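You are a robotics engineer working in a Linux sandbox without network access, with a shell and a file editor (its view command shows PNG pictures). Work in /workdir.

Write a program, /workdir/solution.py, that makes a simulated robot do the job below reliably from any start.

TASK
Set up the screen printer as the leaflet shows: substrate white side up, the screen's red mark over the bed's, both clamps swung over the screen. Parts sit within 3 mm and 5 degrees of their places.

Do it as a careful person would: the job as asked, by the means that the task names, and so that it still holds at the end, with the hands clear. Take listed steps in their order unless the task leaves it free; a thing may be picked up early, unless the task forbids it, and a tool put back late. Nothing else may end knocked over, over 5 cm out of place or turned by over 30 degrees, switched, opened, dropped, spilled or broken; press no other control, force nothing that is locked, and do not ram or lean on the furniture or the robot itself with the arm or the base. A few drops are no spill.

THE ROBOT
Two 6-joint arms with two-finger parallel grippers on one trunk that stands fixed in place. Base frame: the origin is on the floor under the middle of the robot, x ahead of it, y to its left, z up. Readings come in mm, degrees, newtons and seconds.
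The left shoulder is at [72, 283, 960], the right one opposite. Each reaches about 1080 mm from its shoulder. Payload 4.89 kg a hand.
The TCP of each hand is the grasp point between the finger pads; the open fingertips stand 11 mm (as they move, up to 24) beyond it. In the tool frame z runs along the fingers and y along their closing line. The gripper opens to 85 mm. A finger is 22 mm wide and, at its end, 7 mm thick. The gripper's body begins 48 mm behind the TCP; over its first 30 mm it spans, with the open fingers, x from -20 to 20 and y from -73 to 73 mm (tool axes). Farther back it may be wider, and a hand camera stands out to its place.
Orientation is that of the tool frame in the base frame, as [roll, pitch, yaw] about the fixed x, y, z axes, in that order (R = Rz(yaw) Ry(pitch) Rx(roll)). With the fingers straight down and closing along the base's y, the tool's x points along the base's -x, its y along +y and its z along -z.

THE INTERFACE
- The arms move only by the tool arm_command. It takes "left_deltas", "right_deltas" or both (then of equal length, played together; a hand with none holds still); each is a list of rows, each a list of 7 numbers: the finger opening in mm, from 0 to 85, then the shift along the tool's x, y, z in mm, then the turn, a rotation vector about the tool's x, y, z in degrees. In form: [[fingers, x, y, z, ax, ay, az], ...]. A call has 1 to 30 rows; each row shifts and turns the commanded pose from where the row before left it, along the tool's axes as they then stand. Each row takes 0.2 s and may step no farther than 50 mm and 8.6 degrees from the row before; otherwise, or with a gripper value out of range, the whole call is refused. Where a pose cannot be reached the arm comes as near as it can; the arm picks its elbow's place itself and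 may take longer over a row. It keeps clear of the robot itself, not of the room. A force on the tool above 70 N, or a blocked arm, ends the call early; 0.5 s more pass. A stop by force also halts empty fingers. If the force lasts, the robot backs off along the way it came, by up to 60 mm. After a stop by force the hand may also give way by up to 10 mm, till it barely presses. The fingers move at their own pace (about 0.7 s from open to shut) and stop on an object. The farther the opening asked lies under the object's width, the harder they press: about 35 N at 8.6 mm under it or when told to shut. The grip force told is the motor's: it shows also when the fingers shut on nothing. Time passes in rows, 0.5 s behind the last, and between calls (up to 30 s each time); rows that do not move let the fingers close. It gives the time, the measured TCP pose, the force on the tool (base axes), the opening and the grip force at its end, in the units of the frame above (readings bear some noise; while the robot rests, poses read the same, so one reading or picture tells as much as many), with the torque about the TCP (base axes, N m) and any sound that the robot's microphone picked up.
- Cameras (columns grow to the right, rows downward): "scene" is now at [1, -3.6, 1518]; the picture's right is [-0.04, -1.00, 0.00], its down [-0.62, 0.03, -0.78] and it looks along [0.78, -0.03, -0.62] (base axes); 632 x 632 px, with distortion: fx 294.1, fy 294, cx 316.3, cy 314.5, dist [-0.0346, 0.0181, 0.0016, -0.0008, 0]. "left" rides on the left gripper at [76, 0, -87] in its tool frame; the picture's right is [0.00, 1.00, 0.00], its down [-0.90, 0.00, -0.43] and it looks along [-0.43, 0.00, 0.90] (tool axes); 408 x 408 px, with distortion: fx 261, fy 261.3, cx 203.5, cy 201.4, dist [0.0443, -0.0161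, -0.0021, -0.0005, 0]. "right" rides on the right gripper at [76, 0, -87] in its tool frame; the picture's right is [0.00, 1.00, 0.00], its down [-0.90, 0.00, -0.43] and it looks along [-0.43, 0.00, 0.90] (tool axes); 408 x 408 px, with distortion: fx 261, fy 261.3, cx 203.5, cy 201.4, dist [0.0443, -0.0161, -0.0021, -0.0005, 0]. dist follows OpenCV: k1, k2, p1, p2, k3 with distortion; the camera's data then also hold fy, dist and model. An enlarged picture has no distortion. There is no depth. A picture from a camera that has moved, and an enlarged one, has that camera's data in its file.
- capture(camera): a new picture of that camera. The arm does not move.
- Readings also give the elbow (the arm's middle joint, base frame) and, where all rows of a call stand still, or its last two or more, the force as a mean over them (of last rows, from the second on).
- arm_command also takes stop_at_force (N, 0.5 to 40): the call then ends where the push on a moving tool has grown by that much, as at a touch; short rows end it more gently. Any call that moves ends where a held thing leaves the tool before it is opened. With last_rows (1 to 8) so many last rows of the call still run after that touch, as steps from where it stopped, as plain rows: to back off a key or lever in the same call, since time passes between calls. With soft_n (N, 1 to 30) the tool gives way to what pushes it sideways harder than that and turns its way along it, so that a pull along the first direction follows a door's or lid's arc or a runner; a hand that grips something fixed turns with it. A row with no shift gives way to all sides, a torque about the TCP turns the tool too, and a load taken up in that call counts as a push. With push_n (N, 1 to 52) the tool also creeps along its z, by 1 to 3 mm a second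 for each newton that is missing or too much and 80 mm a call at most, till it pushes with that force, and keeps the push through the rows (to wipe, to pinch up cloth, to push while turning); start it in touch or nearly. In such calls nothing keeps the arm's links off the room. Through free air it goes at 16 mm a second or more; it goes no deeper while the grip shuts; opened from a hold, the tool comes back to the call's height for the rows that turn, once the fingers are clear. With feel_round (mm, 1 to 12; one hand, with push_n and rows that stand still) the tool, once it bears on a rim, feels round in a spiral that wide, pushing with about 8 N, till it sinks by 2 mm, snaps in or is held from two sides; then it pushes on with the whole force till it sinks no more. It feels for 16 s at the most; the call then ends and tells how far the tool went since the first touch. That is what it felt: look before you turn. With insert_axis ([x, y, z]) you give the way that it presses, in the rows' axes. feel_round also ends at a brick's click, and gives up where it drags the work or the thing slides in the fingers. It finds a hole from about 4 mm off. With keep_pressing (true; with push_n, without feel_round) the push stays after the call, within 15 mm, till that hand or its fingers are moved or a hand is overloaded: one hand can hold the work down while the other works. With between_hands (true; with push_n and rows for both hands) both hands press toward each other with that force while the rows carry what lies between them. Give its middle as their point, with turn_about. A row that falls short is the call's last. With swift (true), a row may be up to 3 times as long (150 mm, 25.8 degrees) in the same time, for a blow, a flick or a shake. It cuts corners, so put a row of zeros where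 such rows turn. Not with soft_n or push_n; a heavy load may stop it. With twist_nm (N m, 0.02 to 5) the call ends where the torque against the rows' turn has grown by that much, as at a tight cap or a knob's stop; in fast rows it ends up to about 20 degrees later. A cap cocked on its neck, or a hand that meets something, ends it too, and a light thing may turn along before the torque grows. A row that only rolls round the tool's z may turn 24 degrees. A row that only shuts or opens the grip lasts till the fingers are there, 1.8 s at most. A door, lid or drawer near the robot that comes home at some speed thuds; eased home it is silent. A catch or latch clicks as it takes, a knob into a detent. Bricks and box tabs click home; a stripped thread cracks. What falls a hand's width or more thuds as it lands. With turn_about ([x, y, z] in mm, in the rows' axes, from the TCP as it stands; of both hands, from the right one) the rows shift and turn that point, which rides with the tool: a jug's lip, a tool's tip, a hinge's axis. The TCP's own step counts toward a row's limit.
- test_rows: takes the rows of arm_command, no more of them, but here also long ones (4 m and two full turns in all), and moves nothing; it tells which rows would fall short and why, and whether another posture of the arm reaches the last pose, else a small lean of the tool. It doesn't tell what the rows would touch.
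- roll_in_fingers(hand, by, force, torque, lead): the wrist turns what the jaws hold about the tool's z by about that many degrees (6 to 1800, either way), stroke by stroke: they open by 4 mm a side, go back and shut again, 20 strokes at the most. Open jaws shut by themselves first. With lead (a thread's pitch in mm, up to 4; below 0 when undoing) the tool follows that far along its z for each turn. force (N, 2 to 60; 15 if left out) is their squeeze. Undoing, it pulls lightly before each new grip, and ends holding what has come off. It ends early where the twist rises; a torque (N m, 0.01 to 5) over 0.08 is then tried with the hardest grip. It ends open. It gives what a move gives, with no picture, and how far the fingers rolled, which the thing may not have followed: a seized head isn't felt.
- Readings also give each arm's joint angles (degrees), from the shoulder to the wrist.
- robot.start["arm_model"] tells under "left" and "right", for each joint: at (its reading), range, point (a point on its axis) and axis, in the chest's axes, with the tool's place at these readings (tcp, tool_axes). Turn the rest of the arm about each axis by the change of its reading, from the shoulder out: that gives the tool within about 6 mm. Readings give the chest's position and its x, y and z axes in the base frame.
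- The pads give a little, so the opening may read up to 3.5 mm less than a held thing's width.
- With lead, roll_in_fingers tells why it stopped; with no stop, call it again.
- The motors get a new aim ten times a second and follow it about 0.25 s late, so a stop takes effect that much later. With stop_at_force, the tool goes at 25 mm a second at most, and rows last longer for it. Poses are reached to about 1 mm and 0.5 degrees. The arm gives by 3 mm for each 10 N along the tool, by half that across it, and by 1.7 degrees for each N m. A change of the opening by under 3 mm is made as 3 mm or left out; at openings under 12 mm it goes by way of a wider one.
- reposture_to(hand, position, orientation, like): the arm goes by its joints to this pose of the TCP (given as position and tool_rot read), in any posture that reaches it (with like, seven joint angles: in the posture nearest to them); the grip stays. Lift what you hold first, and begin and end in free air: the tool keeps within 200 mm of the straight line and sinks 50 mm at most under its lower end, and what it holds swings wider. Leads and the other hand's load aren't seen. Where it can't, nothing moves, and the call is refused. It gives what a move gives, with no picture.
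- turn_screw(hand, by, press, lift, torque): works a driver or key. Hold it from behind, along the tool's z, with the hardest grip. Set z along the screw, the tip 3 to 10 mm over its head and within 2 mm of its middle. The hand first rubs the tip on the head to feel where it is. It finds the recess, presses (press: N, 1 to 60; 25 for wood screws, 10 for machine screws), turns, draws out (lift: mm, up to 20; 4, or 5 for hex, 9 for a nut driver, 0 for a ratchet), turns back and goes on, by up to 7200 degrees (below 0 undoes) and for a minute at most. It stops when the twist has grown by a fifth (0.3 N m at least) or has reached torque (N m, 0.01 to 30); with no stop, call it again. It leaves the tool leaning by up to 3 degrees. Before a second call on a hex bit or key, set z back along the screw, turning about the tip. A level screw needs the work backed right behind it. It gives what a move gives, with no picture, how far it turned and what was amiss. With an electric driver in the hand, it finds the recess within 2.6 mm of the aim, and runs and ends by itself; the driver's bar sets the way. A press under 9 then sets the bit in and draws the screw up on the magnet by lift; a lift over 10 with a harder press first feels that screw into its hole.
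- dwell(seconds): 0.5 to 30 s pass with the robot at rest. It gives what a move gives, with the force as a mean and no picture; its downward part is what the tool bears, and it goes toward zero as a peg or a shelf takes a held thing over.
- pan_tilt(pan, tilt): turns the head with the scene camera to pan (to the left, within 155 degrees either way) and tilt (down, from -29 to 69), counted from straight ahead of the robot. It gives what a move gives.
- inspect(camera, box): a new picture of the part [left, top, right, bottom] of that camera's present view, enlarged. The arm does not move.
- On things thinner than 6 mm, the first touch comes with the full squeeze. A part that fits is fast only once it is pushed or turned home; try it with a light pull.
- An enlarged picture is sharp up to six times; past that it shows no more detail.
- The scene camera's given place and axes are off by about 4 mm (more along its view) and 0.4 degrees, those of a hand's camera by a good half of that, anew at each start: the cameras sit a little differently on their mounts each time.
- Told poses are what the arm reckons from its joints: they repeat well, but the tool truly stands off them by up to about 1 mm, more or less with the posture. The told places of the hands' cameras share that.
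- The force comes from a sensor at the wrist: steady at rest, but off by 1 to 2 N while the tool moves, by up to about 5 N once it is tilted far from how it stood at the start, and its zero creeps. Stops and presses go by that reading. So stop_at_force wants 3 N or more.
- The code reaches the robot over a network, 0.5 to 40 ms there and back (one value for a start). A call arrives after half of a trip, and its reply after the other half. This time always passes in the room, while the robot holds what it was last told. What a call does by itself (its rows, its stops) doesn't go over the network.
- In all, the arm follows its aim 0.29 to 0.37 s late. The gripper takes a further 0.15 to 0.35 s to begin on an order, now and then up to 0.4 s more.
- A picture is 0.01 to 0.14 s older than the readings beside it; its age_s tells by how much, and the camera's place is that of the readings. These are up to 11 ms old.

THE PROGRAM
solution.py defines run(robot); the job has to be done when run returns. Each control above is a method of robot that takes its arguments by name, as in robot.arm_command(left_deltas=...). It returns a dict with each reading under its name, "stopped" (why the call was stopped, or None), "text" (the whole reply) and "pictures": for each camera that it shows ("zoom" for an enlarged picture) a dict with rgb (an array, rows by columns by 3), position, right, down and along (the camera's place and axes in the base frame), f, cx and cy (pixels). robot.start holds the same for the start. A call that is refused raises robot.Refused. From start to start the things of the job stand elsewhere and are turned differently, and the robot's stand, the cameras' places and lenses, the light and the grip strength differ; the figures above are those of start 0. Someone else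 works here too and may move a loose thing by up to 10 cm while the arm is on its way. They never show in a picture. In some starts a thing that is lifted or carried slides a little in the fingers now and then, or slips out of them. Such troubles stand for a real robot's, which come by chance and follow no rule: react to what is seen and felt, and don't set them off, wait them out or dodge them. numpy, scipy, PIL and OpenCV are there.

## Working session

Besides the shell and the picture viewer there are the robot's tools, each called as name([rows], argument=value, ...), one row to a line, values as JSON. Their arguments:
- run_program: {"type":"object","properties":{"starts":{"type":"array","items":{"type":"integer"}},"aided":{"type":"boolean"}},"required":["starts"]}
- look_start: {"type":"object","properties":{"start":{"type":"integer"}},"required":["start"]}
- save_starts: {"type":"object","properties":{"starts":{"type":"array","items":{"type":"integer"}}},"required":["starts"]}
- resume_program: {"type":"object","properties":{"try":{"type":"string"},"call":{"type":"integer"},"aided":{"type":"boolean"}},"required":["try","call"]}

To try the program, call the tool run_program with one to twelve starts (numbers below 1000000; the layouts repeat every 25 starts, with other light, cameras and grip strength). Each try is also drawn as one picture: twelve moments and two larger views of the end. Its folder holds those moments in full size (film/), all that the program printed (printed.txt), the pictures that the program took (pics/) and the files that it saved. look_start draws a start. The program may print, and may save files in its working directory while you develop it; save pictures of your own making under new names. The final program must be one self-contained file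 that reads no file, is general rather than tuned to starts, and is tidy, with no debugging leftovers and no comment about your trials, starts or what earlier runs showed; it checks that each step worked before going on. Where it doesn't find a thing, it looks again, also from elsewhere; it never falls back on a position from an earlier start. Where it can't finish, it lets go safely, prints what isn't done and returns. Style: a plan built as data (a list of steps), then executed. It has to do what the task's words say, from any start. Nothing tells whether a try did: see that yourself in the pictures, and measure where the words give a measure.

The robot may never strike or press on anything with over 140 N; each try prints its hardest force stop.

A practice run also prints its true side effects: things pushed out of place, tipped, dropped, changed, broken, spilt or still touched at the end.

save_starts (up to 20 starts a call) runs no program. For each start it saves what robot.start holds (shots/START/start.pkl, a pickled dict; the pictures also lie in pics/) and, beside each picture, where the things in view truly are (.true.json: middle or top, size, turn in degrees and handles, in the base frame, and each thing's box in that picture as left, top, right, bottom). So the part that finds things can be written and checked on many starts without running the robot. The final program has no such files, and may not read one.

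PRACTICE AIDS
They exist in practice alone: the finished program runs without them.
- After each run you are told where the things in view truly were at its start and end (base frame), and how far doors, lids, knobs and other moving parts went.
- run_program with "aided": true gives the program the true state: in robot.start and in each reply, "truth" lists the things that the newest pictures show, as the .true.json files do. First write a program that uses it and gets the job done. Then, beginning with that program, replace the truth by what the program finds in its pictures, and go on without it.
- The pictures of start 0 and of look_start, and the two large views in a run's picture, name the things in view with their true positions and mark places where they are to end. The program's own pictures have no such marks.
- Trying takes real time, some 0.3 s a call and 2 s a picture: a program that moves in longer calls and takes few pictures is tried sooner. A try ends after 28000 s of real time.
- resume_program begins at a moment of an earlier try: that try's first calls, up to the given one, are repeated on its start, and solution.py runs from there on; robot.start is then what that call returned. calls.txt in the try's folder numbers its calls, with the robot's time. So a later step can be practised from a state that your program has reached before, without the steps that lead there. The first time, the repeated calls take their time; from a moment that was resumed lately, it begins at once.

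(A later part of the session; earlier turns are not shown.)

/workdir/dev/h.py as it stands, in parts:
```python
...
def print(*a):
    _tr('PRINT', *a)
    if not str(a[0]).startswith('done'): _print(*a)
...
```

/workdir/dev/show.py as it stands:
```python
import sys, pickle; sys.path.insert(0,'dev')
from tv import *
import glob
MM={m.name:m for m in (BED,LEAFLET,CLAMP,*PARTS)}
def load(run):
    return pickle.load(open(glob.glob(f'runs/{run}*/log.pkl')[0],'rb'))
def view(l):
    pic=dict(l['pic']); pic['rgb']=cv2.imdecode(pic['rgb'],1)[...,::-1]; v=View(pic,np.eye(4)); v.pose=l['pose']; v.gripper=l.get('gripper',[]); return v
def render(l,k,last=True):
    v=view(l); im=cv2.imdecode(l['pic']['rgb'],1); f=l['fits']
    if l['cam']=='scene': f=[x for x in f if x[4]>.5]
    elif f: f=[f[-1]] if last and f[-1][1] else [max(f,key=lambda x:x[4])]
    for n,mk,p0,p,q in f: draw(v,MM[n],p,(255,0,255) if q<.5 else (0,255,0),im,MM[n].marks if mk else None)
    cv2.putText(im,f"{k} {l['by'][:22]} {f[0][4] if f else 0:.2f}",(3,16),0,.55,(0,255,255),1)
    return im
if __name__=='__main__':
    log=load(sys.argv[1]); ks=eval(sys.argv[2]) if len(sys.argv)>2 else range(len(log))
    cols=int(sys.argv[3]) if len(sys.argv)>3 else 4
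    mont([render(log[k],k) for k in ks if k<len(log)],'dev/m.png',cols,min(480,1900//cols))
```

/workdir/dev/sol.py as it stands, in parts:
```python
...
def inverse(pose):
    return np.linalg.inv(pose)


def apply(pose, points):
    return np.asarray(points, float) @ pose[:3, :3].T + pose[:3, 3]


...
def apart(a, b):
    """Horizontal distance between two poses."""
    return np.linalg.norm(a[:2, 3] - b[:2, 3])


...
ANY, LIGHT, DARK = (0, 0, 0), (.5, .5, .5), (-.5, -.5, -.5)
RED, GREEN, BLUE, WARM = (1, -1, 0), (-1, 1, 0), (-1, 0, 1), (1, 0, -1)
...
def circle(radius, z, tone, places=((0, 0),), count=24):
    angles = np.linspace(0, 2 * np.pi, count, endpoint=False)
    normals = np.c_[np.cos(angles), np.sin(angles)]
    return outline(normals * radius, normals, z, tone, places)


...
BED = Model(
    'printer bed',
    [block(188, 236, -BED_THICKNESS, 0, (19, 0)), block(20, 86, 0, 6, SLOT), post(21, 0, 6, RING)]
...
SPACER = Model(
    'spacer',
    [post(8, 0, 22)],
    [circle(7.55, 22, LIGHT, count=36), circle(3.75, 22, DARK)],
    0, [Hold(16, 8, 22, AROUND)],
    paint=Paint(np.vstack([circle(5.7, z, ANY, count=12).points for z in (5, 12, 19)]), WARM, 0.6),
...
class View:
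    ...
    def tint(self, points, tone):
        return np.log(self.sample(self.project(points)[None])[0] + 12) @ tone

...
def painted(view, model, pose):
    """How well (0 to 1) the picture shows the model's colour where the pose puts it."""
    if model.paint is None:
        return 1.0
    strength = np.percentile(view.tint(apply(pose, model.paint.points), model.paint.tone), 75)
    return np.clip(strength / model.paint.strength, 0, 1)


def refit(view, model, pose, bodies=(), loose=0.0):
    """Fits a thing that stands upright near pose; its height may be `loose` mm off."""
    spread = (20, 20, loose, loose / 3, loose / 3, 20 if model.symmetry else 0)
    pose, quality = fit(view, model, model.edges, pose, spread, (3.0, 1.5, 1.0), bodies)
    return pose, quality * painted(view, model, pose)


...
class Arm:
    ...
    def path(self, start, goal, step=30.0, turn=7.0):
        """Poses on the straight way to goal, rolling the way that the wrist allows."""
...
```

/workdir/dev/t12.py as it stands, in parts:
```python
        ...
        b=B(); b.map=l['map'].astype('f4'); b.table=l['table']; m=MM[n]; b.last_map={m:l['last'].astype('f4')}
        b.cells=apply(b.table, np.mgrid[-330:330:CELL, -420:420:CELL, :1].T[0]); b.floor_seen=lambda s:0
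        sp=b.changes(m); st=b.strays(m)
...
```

```bash
cd /workdir && grep -E "TAKE|PRINT|CHANGES|STRAYS|TUMBLED|DROPPED|SURVEY" runs/019_start57/trace.txt | grep -A26 "pin 1: (test" | cut -c1-250; python3 dev/t12.py '019_start57'; python3 - <<'E'
import sys; sys.path.insert(0,'dev')
from show import *
log=load('019_start57'); ks=[k for k,l in enumerate(log) if 'map' in l]; print(ks)
ims=[render(log[k],k) for k in (ks[-1]-2,ks[-1]-1)]; cv2.imwrite('dev/m2.png',np.hstack(ims))
E
```

```text
[335s 87c] PRINT spacer on pin 1: (test drop)
[342s 88c] SURVEY [('te pot', 878, -215, 739, 0), ('ueegee', 646, 68, 739, 33), ('spacer', 585, 171, 739, 0), ('spacer', 924, -23, 739, 0), ('screen', 755, 233, 739, -173)]
[352s 89c] CHANGES spacer []
[352s 89c] STRAYS []
[379s 97c] TAKE spacer left w 16 30 cost 7.8  from [647.28 308.93 771.59   0.     0.    -0.  ] to [838.93  61.5  787.56  -0.06   0.12 -15.11]
[427s 98c] PRINT done: spacer on pin 1
[432s 99c] SURVEY [('te pot', 878, -215, 739, 0), ('ueegee', 646, 68, 739, 33), ('spacer', 585, 171, 739, 0), ('spacer', 924, -23, 739, 0), ('screen', 755, 233, 739, -173)]
[441s 99c] CHANGES spacer []
[441s 99c] STRAYS []
[472s 103c] TAKE spacer right w 16 30 cost 7.7  from [584.65 171.04 771.59   0.     0.    45.  ] to [839.06 -63.35 787.37   0.01   0.15  15.01]
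[496s 104c] DROPPED at [768.1   3.6 838.7   0.3   0.3  24. ]
[496s 104c] PRINT spacer on pin 2: (test drop)
[504s 104c] SURVEY [('te pot', 878, -215, 739, 0), ('ueegee', 646, 68, 739, 33), ('spacer', 924, -23, 739, 0), ('screen', 755, 233, 739, -173)]
[513s 105c] CHANGES spacer []
[513s 105c] STRAYS []
[546s 108c] TAKE spacer right w 16 30 cost 13.4  from [918.57 -24.37 773.93   0.   -22.    15.  ] to [833.75 -64.77 789.73   0.01 -21.85  15.01]
[581s 109c] PRINT done: spacer on pin 2
[585s 110c] SURVEY [('te pot', 878, -215, 739, 0), ('ueegee', 646, 68, 739, 33), ('screen', 755, 233, 739, -173)]
[594s 110c] CHANGES spacer []
[594s 110c] STRAYS []
[623s 111c] PRINT spacer on pin 3: no spacer is to be seen
[629s 112c] SURVEY [('te pot', 878, -215, 739, 0), ('ueegee', 646, 68, 739, 33), ('screen', 755, 233, 739, -173)]
[638s 112c] CHANGES spacer []
[638s 112c] STRAYS []
[664s 114c] PRINT spacer on pin 3: no spacer is to be seen
[671s 115c] SURVEY [('te pot', 878, -215, 739, 0), ('ueegee', 646, 68, 739, 33), ('screen', 755, 233, 739, -173)]
[679s 115c] CHANGES spacer []
[40, 49, 66, 81, 98, 111, 124, 137, 152, 165, 178, 191, 206, 221, 236, 251]Traceback (most recent call last):
  File "/workdir/dev/t12.py", line 11, in <module>
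    sp=b.changes(m); st=b.strays(m)
                        ~~~~~~~~^^^
  File "/workdir/dev/sol.py", line 1122, in strays
    return [spot for spot in spots if self.floor_seen(spot, 8) < spot[2] + 9][:6]
                                      ~~~~~~~~~~~~~~~^^^^^^^^^
TypeError: <lambda>() takes 1 positional argument but 2 were given
Traceback (most recent call last):
  File "<stdin>", line 4, in <module>
ValueError: all the input array dimensions except for the concatenation axis must match exactly, but along dimension 0, the array at index 0 has size 632 and the array at index 1 has size 408
```

View /workdir/dev/m.png

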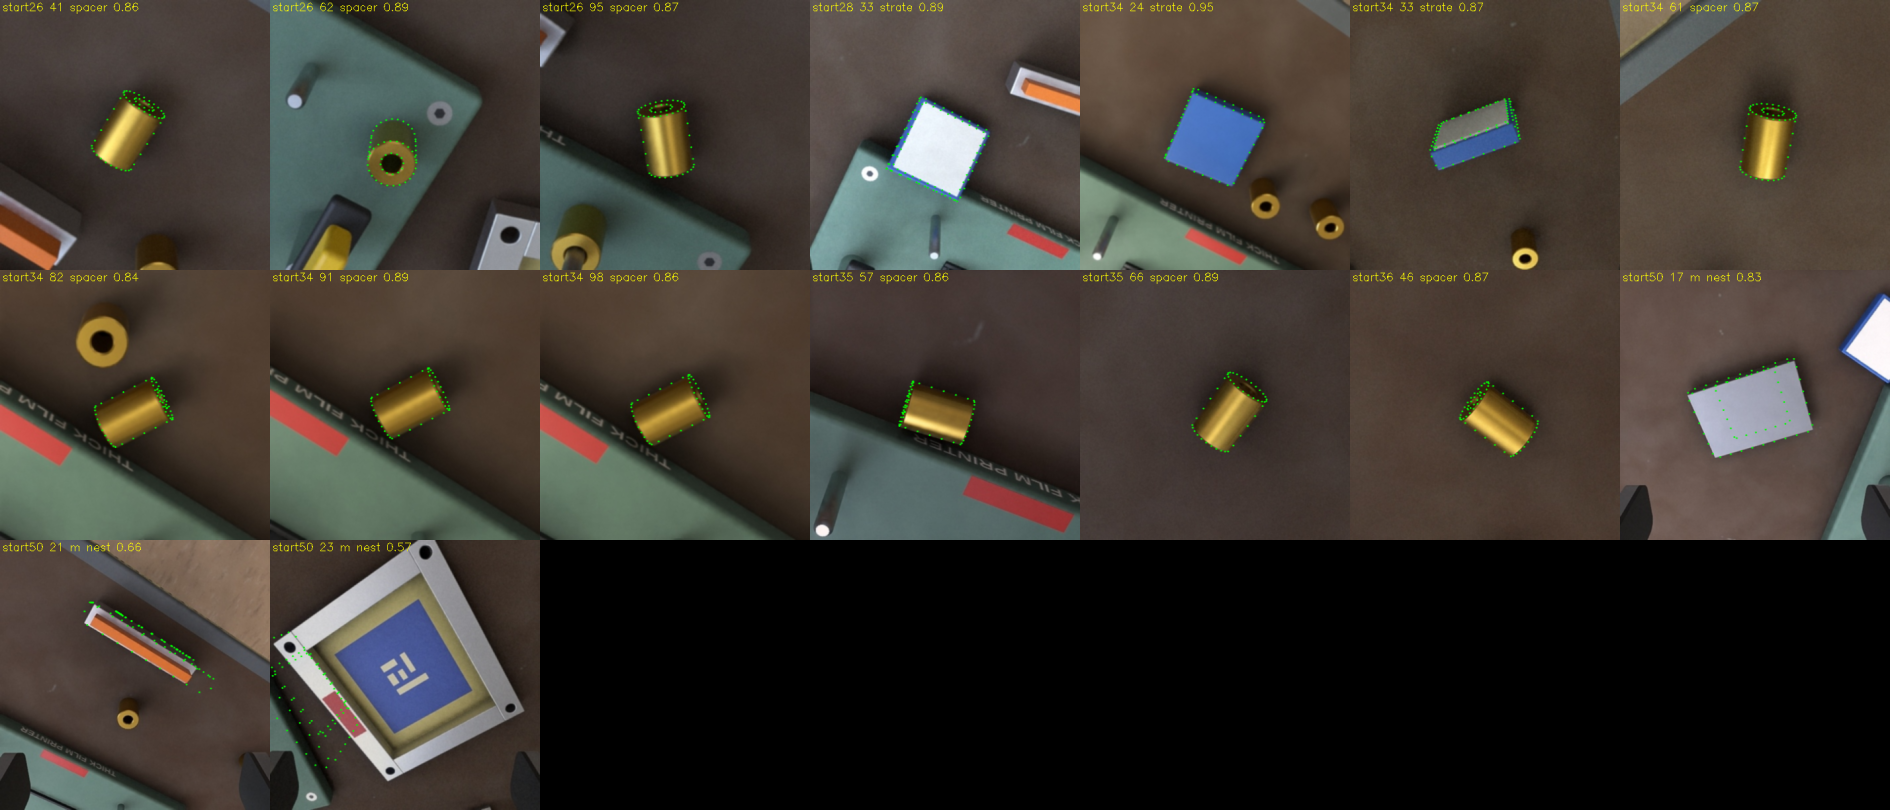

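View /workdir/dev/m2.png

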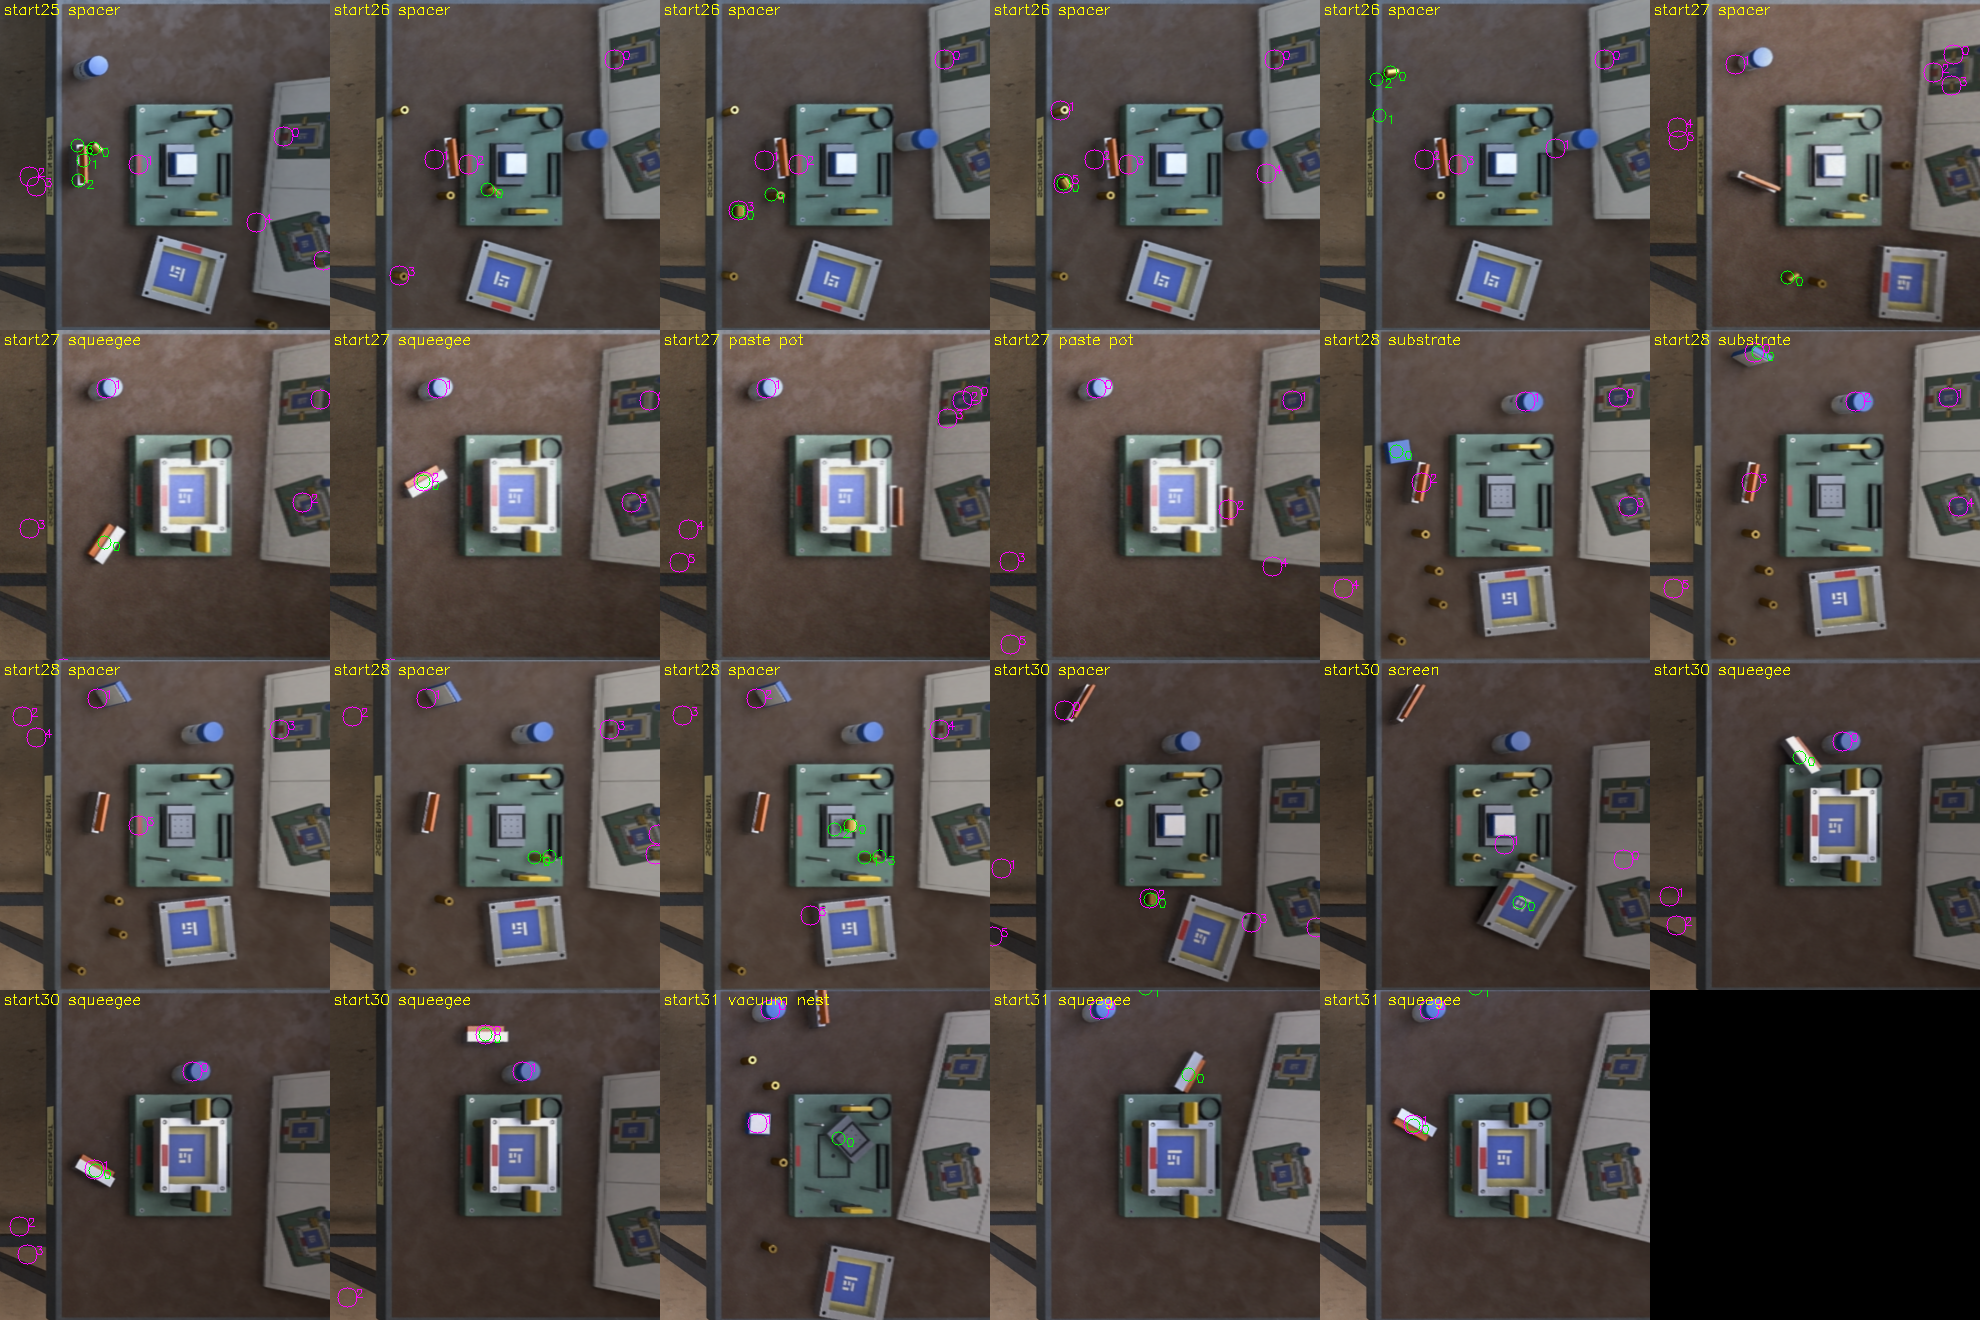

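```bash
cd /workdir && sed -i 's/b.floor_seen=lambda s:0/b.floor_seen=lambda *s:0/' dev/t12.py; python3 - <<'E'
import sys; sys.path.insert(0,'dev')
from show import *
log=load('019_start57'); ks=[k for k,l in enumerate(log) if l['cam']=='scene']; print(ks[:8])
for k in ks[1:4]: print(k,[(x[0],x[3][:2,3].round(),round(x[4],2),round(painted(view(log[k]),SPACER,x[3]),2)) for x in log[k]['fits'] if x[0]=='spacer' and x[4]>.45])
ims=[render(log[k],k) for k in ks[1:4]]; cv2.imwrite('dev/m2.png',np.hstack(ims))
E
```

```text
[0, 7, 8, 9, 12, 13, 14, 17]
7 [('spacer', array([585., 171.]), np.float64(0.83), np.float64(1.0)), ('spacer', array([924., -23.]), np.float64(0.65), np.float64(1.0)), ('spacer', array([862., 284.]), np.float64(0.57), np.float64(1.0)), ('spacer', array([646., 309.]), np.float64(0.58), np.float64(1.0)), ('spacer', array([536., -23.]), np.float64(0.58), np.float64(0.67)), ('spacer', array([1043.,  101.]), np.float64(0.57), np.float64(0.02)), ('spacer', array([617.,  50.]), np.float64(0.48), np.float64(0.37)), ('spacer', array([537.,  44.]), np.float64(0.5), np.float64(0.7))]
8 [('spacer', array([924., -23.]), np.float64(0.75), np.float64(1.0)), ('spacer', array([536., -23.]), np.float64(0.53), np.float64(0.68)), ('spacer', array([537.,  11.]), np.float64(0.48), np.float64(0.68)), ('spacer', array([536.,  -5.]), np.float64(0.47), np.float64(0.7)), ('spacer', array([1026., -110.]), np.float64(0.65), np.float64(0.0))]
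9 []
```

View /workdir/dev/m2.png

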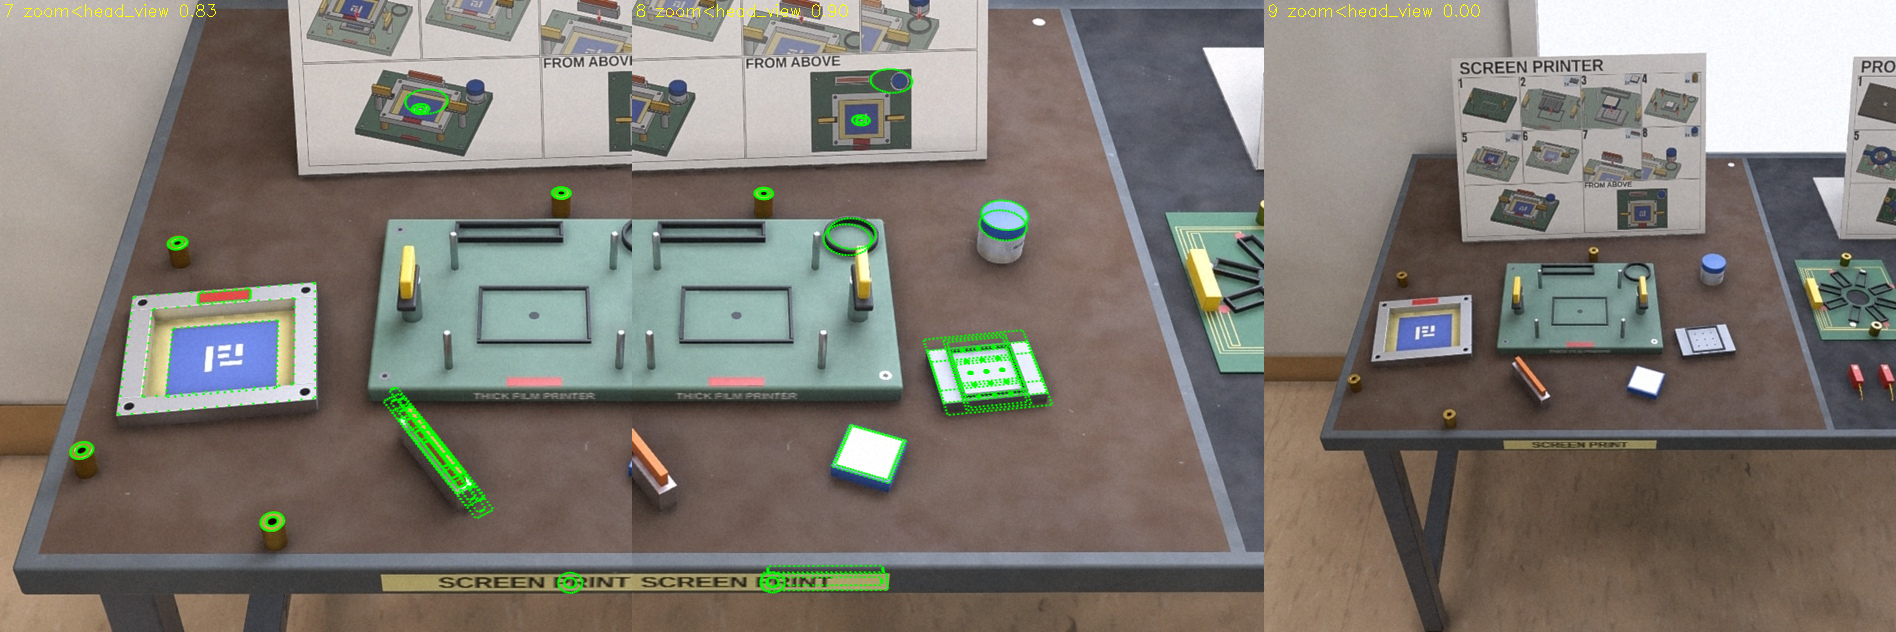

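```bash
cd /workdir && cat > dev/t14.py <<'E'
from show import *
import dataclasses
YEL=(.5,.5,-1)
V={'light':[circle(7.55,22,LIGHT,count=36),circle(3.75,22,DARK)],
   'any':[circle(7.55,22,ANY,count=36),circle(3.75,22,DARK)],
   'r8':[circle(7.9,22,LIGHT,count=36),circle(3.75,22,DARK)],
   'mix':[circle(7.8,22,(1,.5,-.75),count=36),circle(3.75,22,DARK)],
   'warm':[circle(7.8,22,WARM,count=36),circle(3.75,22,DARK)],
   'any8':[circle(7.8,22,ANY,count=36),circle(3.75,22,DARK)]}
T={n:[] for n in V}; F={n:[] for n in V}
for f in sorted(glob.glob('runs/01[5-9]*/log.pkl')):
    log=pickle.load(open(f,'rb')); ks=[k for k,l in enumerate(log) if l['cam']=='scene'][1:3]
    bed=[x[3] for x in log[0]['fits'] if x[0]=='printer bed'][-1]
    for k in ks:
        v=view(log[k]); seen=[]
        for n,_,p0,p,q in log[k]['fits']:
            x,y,_=apply(inverse(bed),p[:3,3])
            if n!='spacer' or any(apart(p,s)<5 for s in seen) or not(-250<x<330 and abs(y)<350): continue
            seen.append(p); true=np.percentile(v.tint(apply(p,SPACER.paint.points),WARM),75)>.7 and -200<x<195 and q>.45
            for name,e in V.items():
                m=dataclasses.replace(SPACER,edges=e); qq=refit(v,m,p)[1]; (T if true else F)[name].append((qq,f[5:16],k,p[:2,3].round()))
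np.set_printoptions(precision=2)
for n in V: print(n,len(T[n]),'true',np.sort([t[0] for t in T[n]])[:12],'false',np.sort([t[0] for t in F[n]])[::-1][:8])
print(sorted(T['light'],key=lambda t:t[0])[:8]); print(sorted(F['light'],key=lambda t:-t[0])[:8])
E
python3 dev/t14.py
```

```text
light 139 true [0.45 0.47 0.57 0.58 0.58 0.6  0.62 0.62 0.62 0.63 0.63 0.63] false [1.   1.   1.   0.98 0.98 0.97 0.83 0.7 ]
any 139 true [0.52 0.52 0.55 0.57 0.57 0.57 0.58 0.6  0.6  0.6  0.6  0.62] false [1.   1.   1.   0.98 0.97 0.95 0.93 0.68]
r8 139 true [0.48 0.5  0.77 0.77 0.77 0.78 0.78 0.8  0.8  0.82 0.83 0.83] false [1.   1.   1.   1.   1.   0.98 0.93 0.85]
mix 139 true [0.47 0.5  0.67 0.72 0.75 0.8  0.8  0.8  0.8  0.8  0.82 0.82] false [1.   1.   1.   1.   0.98 0.98 0.93 0.8 ]
warm 139 true [0.23 0.27 0.33 0.35 0.35 0.38 0.38 0.38 0.4  0.4  0.4  0.4 ] false [0.7  0.67 0.67 0.67 0.65 0.57 0.45 0.43]
any8 139 true [0.5  0.55 0.63 0.73 0.77 0.78 0.8  0.8  0.8  0.8  0.8  0.82] false [1.   1.   1.   0.98 0.98 0.98 0.93 0.83]
[(np.float64(0.45), '017_start26', 7, array([742., -87.])), (np.float64(0.4666666666666667), '016_start26', 7, array([742., -87.])), (np.float64(0.5666666666666667), '019_start57', 7, array([862., 284.])), (np.float64(0.5833333333333334), '019_start52', 7, array([941.,  -2.])), (np.float64(0.5833333333333334), '019_start52', 8, array([941.,  -2.])), (np.float64(0.6), '019_start57', 7, array([924., -23.])), (np.float64(0.6166666666666667), '015_start2/', 8, array([942.,   0.])), (np.float64(0.6166666666666667), '018_start36', 7, array([738., 201.]))]
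[(np.float64(1.0), '015_start1/', 8, array([ 634., -206.])), (np.float64(1.0), '016_start26', 8, array([ 635., -206.])), (np.float64(1.0), '018_start26', 7, array([633., 118.])), (np.float64(0.9833333333333333), '016_start26', 7, array([633., 118.])), (np.float64(0.9833333333333333), '017_start26', 7, array([633., 118.])), (np.float64(0.9666666666666667), '017_start32', 7, array([587., 169.])), (np.float64(0.8333333333333334), '015_start1/', 7, array([631., 118.])), (np.float64(0.7), '019_start50', 7, array([1020.,  265.]))]
```

```bash
cd /workdir && wc -l dev/src/*.py && cat dev/build.sh && cat dev/src/10_geometry.py dev/src/20_models.py
```

```text
  133 dev/src/10_geometry.py
  164 dev/src/20_models.py
  209 dev/src/30_vision.py
  173 dev/src/35_tumbled.py
  163 dev/src/40_arm.py
  314 dev/src/50_bench.py
  151 dev/src/60_planner.py
  164 dev/src/70_handling.py
  158 dev/src/80_job.py
 1629 total
#!/bin/bash
# build.sh [harness]: dev/sol.py is the clean program; solution.py is that, plus a harness if one is named
cd /workdir; cat dev/src/*.py > dev/sol.py; cp dev/sol.py solution.py
if [ -n "$1" ]; then printf '\n\n' >> solution.py; cat "$@" >> solution.py; fi
"""Sets up the screen printer as its leaflet shows.

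The job is a list of steps (PLAN). Things are found by matching their edges in
the pictures; a part is measured once more in the fingers, lowered by feel, and
looked at in its place before the next step begins. Units: mm, degrees, newtons.
"""
from dataclasses import dataclass, field
from functools import lru_cache
from itertools import chain, islice, product

import cv2
import numpy as np
from scipy.spatial.transform import Rotation


# ---------------------------------------------------------------- geometry

UP = np.array([0.0, 0.0, 1.0])


def frame(position=(0, 0, 0), yaw=0.0, lean=0.0):
    """A 4x4 pose: turned about z, then its x axis raised by `lean`."""
    c, s = np.cos(np.radians(yaw)), np.sin(np.radians(yaw))
    a, b = np.cos(np.radians(lean)), np.sin(np.radians(lean))
    return np.array([[c * a, -s, -c * b, position[0]],
                     [s * a, c, -s * b, position[1]],
                     [b, 0, a, position[2]],
                     [0, 0, 0, 1.0]])


def nudge(change):
    """The pose made of a shift change[:3] and a rotation vector change[3:]."""
    pose = frame(change[:3])
    pose[:3, :3] = cv2.Rodrigues(np.radians(np.array(change[3:6], float)))[0]
    return pose


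def change_of(pose):
    """The inverse of `nudge`."""
    return np.r_[pose[:3, 3], Rotation.from_matrix(pose[:3, :3]).as_rotvec(degrees=True)]


def inverse(pose):
    return np.linalg.inv(pose)


def apply(pose, points):
    return np.asarray(points, float) @ pose[:3, :3].T + pose[:3, 3]


def raised(pose, height):
    return frame((0, 0, height)) @ pose


def drawn_back(hand, height):
    """A hand lifted as steeply as it can be without a shift along its closing line."""
    return frame(height * unit(UP - hand[2, 1] * hand[:3, 1])) @ hand


def on_line(a, b, heights):
    """The points of the line through a and b that lie at given heights."""
    return a + np.multiply.outer((np.asarray(heights) - a[2]) / (b - a)[2], b - a)


def heading(pose):
    return np.degrees(np.arctan2(-pose[0, 1], pose[1, 1]))


def slant(pose):
    return np.degrees(np.arccos(np.clip(pose[2, 2], -1, 1)))


def twist(a, b):
    """The angle between two poses."""
    return np.linalg.norm(change_of(inverse(a) @ b)[3:])


def apart(a, b):
    """Horizontal distance between two poses."""
    return np.linalg.norm(a[:2, 3] - b[:2, 3])


def wrap(angle, period=360.0):
    return (angle + period / 2) % period - period / 2


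def dot(a, b):
    return (a * b).sum(-1)


def unit(vectors):
    return vectors / (np.linalg.norm(vectors, axis=-1, keepdims=True) + 1e-9)


def block(length, width, bottom, top, at=(0, 0), corner=0.0):
    """An upright solid: centre, half sizes and corner radius."""
    return [*at, (bottom + top) / 2, length / 2, width / 2, (top - bottom) / 2, corner]


def post(radius, bottom, top, at=(0, 0)):
    return block(2 * radius, 2 * radius, bottom, top, at, radius)


def distance(points, bodies):
    """Signed distance of points to the nearest of the bodies, each (pose, solids)."""
    points = np.asarray(points, float)
    nearest = np.full(points.shape[:-1], 1e3)
    for pose, solids in bodies:
        x, y, z = np.moveaxis((points - pose[:3, 3]) @ pose[:3, :3], -1, 0)
        for cx, cy, cz, hx, hy, hz, corner in solids:
            dx, dy = abs(x - cx) - hx + corner, abs(y - cy) - hy + corner
            side = np.hypot(dx.clip(0), dy.clip(0)) + np.maximum(dx, dy).clip(max=0) - corner
            top = abs(z - cz) - hz
            gap = np.hypot(side.clip(0), top.clip(0)) + np.maximum(side, top).clip(max=0)
            nearest = np.minimum(nearest, gap)
    return nearest


def skin(solids):
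    """Points spread over the surfaces of solids."""
    points = []
    for solid in solids:
        centre, half, corner = np.array(solid[:3]), np.array(solid[3:6]), solid[6]
        spacing = np.clip(half.max() / 2.5, 5.5, 16)
        axes = [np.linspace(-h, h, int(np.ceil(2 * h / spacing)) + 1) for h in half]
        grid = np.stack(np.meshgrid(*axes), -1).reshape(-1, 3)
        grid = grid[np.isclose(abs(grid), half).any(1)]
        if corner:
            grid[:, :2] /= (np.linalg.norm(grid[:, :2], axis=1, keepdims=True) / corner).clip(1)
        points.append(grid + centre)
    return np.vstack(points)


# ------------------------------------------------------ what the things are

# How the inside of an edge differs from its outside, as weights on log R, G, B.
ANY, LIGHT, DARK = (0, 0, 0), (.5, .5, .5), (-.5, -.5, -.5)
RED, GREEN, BLUE, WARM = (1, -1, 0), (-1, 1, 0), (-1, 0, 1), (1, 0, -1)


@dataclass
class Edge:
    """An outline: its points, their outward normals and directions, and the tone inside it."""
    points: np.ndarray
    normals: np.ndarray
    ways: np.ndarray
    tone: tuple


def outline(flat, normals, z, tone, places):
    points = np.vstack([np.c_[flat + place, np.full(len(flat), z)] for place in places])
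    normals = np.tile(np.c_[normals, np.zeros(len(flat))], (len(places), 1))
    return Edge(points, normals, np.cross(UP, normals), tone)


def rectangle(length, width, z, tone, places=((0, 0),), spacing=3.0):
    flat, normals = [], []
    for normal, reach, side in (((1, 0), length, width), ((0, 1), width, length)):
        span = max(side / 2 - 1.5, 0)
        for along in np.linspace(-span, span, max(int(side / spacing), 7)):
            for outward in (np.array(normal), -np.array(normal)):
                flat.append(outward * reach / 2 + along * np.array(normal[::-1]))
                normals.append(outward)
    return outline(np.array(flat), np.array(normals), z, tone, places)


def circle(radius, z, tone, places=((0, 0),), count=24):
    angles = np.linspace(0, 2 * np.pi, count, endpoint=False)
    normals = np.c_[np.cos(angles), np.sin(angles)]
    return outline(normals * radius, normals, z, tone, places)


@dataclass
class Paint:
    """Points inside a coloured part, its tone, and how strong that should show."""
    points: np.ndarray
    tone: tuple
    strength: float


@dataclass(frozen=True)
class Hold:
    """A way to pinch a thing: fingers at `at`, closing across the `yaws`."""
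    width: float
    low: float                  # height of the fingertips
    top: float                  # the pads bear up to this height
    yaws: tuple
    play: float = 6.0           # how far to either side of `at` the fingers may sit
    at: tuple = (0, 0)
    cost: float = 0.0


@dataclass(eq=False)
class Model:
    """A thing's shape, from the middle of its underside."""
    name: str
    solids: list
    edges: list
    symmetry: float = 360.0     # 0: round
    holds: list = field(default_factory=list)
    marks: list = None          # the sharpest edges, if they differ from `edges`
    paint: Paint = None
    prints: list = ()           # outlines on upper faces that are no edges of the solids
    blue: tuple = None          # the heights between which it is blue
    rests: tuple = ()           # how it can lie: turned by a yaw, then tipped by an angle
    leeway: float = 14.0        # how far from where it is expected a close look seeks it

    def __post_init__(self):
        self.marks = self.marks or self.edges
        self.skin = skin(self.solids)
        self.radius = np.linalg.norm(self.skin[:, :2], axis=1).max()
        self.height = self.skin[:, 2].max()
        self.middle = UP * self.height / 2


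AROUND, ALONG, ACROSS = tuple(range(0, 360, 15)), (0, 180), (90, 270)
PINS = ((54, 62), (54, -62), (-54, 62), (-54, -62))
PIVOTS = {'left': (0, 92), 'right': (0, -92)}
SLOT, RING = (94, 20), (88, -92)
NEST_HOLES = [(x, y) for x in (-12, 0, 12) for y in (-12, 0, 12)]
BED_THICKNESS = 16.0            # the bed's frame lies in its top, at the nest's middle

BED = Model(
    'printer bed',
    [block(188, 236, -BED_THICKNESS, 0, (19, 0)), block(20, 86, 0, 6, SLOT), post(21, 0, 6, RING)]
    + [post(3, 0, 35, pin) for pin in PINS] + [post(8, 0, 37, pivot) for pivot in PIVOTS.values()],
    [rectangle(187, 236, 0, GREEN, [(19.5, 0)], 8), rectangle(8, 40, 0, RED, [(-69, 0)]),
     rectangle(57.5, 81.5, 2, ANY, spacing=6), rectangle(17.5, 83.5, 6, ANY, [SLOT], 6),
     circle(20, 6, ANY, [RING])],
    marks=[circle(2, 35, LIGHT, PINS, 16), circle(3.9, 0, ANY, count=16),
           rectangle(8.4, 40, 0, RED, [(-69, 0)], 2),
           circle(4.4, 0, ANY, [(-63, 108), (-63, -108)], 12)])
TABLE = Model('table', [block(900, 1200, -30, 0)], [])
LEAFLET = Model(
    'leaflet',
    [block(200, 450, 15 * step, 15 * step + 15, (100 + 5.4 * step, 0)) for step in range(18)],
    [outline(np.c_[np.zeros(70), np.linspace(-208, 208, 70)], np.tile((-1, 0), (70, 1)), 0,
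             (0, .5, 1), [(-1, 0)])])
CLAMP = Model(
    'swing clamp',
    [block(46, 14, 37, 43, (-11, 0)), block(40, 8, 43, 61, (-8, 0))],
    [rectangle(39, 7.5, 60.3, ANY, [(-8, 0)], 2)],
    holds=[Hold(8, 47, 61, ALONG, at=(-8, 0))], leeway=2.0)
NEST = Model(
    'vacuum nest',
    [block(78, 54, 0, 10)] + [block(48, 2.5, 10, 13, (0, y)) for y in (-22.75, 22.75)]
    + [block(2.5, 48, 10, 13, (x, 0)) for x in (-22.75, 22.75)],
    [rectangle(77, 53, 10, LIGHT), rectangle(43, 43, 10, LIGHT), rectangle(48, 48, 10, DARK),
     circle(1.15, 10, DARK, NEST_HOLES, 8)],
    180, [Hold(54, 4, 10, ALONG, 20), Hold(78, 4, 10, ACROSS, 16, cost=6)],
    [rectangle(77, 53, 10, ANY), circle(1.15, 10, DARK, NEST_HOLES, 8)],
    rests=((0, 0), (0, 180), (0, 90), (90, 90)))
SUBSTRATE = Model(
    'substrate',
    [block(42, 42, 0, 10)],
    [rectangle(38, 38, 10.5, LIGHT, spacing=2), rectangle(41.5, 41.5, 9.5, ANY)],
    90, [Hold(42, 4, 10, ALONG + ACROSS, 10)],
    [rectangle(38, 38, 10.5, LIGHT, spacing=1.5)],
    paint=Paint(rectangle(40.5, 40.5, 8, ANY).points, BLUE, 0.45),
    prints=[rectangle(38, 38, 10.5, ANY, spacing=1.5)], blue=(-1, 9),
    rests=((0, 0), (0, 180), (0, 90)))
SPACER = Model(
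    'spacer',
    [post(8, 0, 22)],
    [circle(7.55, 22, LIGHT, count=36), circle(3.75, 22, DARK)],
    0, [Hold(16, 8, 22, AROUND)],
    paint=Paint(np.vstack([circle(5.7, z, ANY, count=12).points for z in (5, 12, 19)]), WARM, 0.6),
    prints=[circle(3.75, 22, ANY, count=36)], rests=((0, 0), (0, 90)))
SCREEN = Model(
    'screen',
    [block(16, 140, 0, 14, (x, 0)) for x in (-54, 54)]
    + [block(92, 16, 0, 14, (0, y)) for y in (-62, 62)] + [block(92, 108, 0, 1)],
    [rectangle(123.4, 139.2, 14, ANY, spacing=8), rectangle(92, 108, 14, ANY, spacing=8),
     rectangle(12, 40, 14, RED, [(-54, 0)]), rectangle(72, 80, 1.3, BLUE, spacing=5)],
    360, [Hold(16, 4, 14, ACROSS, 24, (x, 0)) for x in (-54, 54)]
    + [Hold(16, 4, 14, ALONG, 20, (0, y), 3) for y in (-62, 62)],
    [rectangle(123.4, 139.2, 14, ANY, spacing=6), rectangle(92, 108, 14, ANY, spacing=6),
     rectangle(12, 40, 14, RED, [(-54, 0)]), rectangle(72, 80, 1.3, BLUE),
     circle(3.75, 14, DARK, PINS, 16)],
    prints=[rectangle(12, 40, 14, ANY, [(-54, 0)], 2), rectangle(72, 80, 1.3, ANY, spacing=5)],
    rests=((0, 0), (0, 180)))
SQUEEGEE = Model(
    'squeegee',
    [block(80, 14, 0, 20), block(72, 6, 20, 32)],
    [rectangle(72, 6, 32, ANY), rectangle(72, 6, 20, WARM), rectangle(79, 13.5, 20, LIGHT)],
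    180, [Hold(14, 8, 20, ALONG, 16), Hold(80, 8, 20, ACROSS, cost=10)],
    paint=Paint(np.array([(x, 0, z) for x in range(-33, 34, 6) for z in (22, 26, 30)]), RED, 0.32),
    rests=((0, 0), (90, 90)))
POT = Model(
    'paste pot',
    [post(18, 0, 27), post(19, 27, 37)],
    [circle(18.5, 36.7, ANY, count=48)],
    0, [Hold(38, 20, 37, AROUND)],
    paint=Paint(np.vstack([circle(17.5, z, ANY, count=12).points for z in (28, 30)]), BLUE, 0.6),
    blue=(28, 38), rests=((0, 0), (0, 90), (0, 180)))
```

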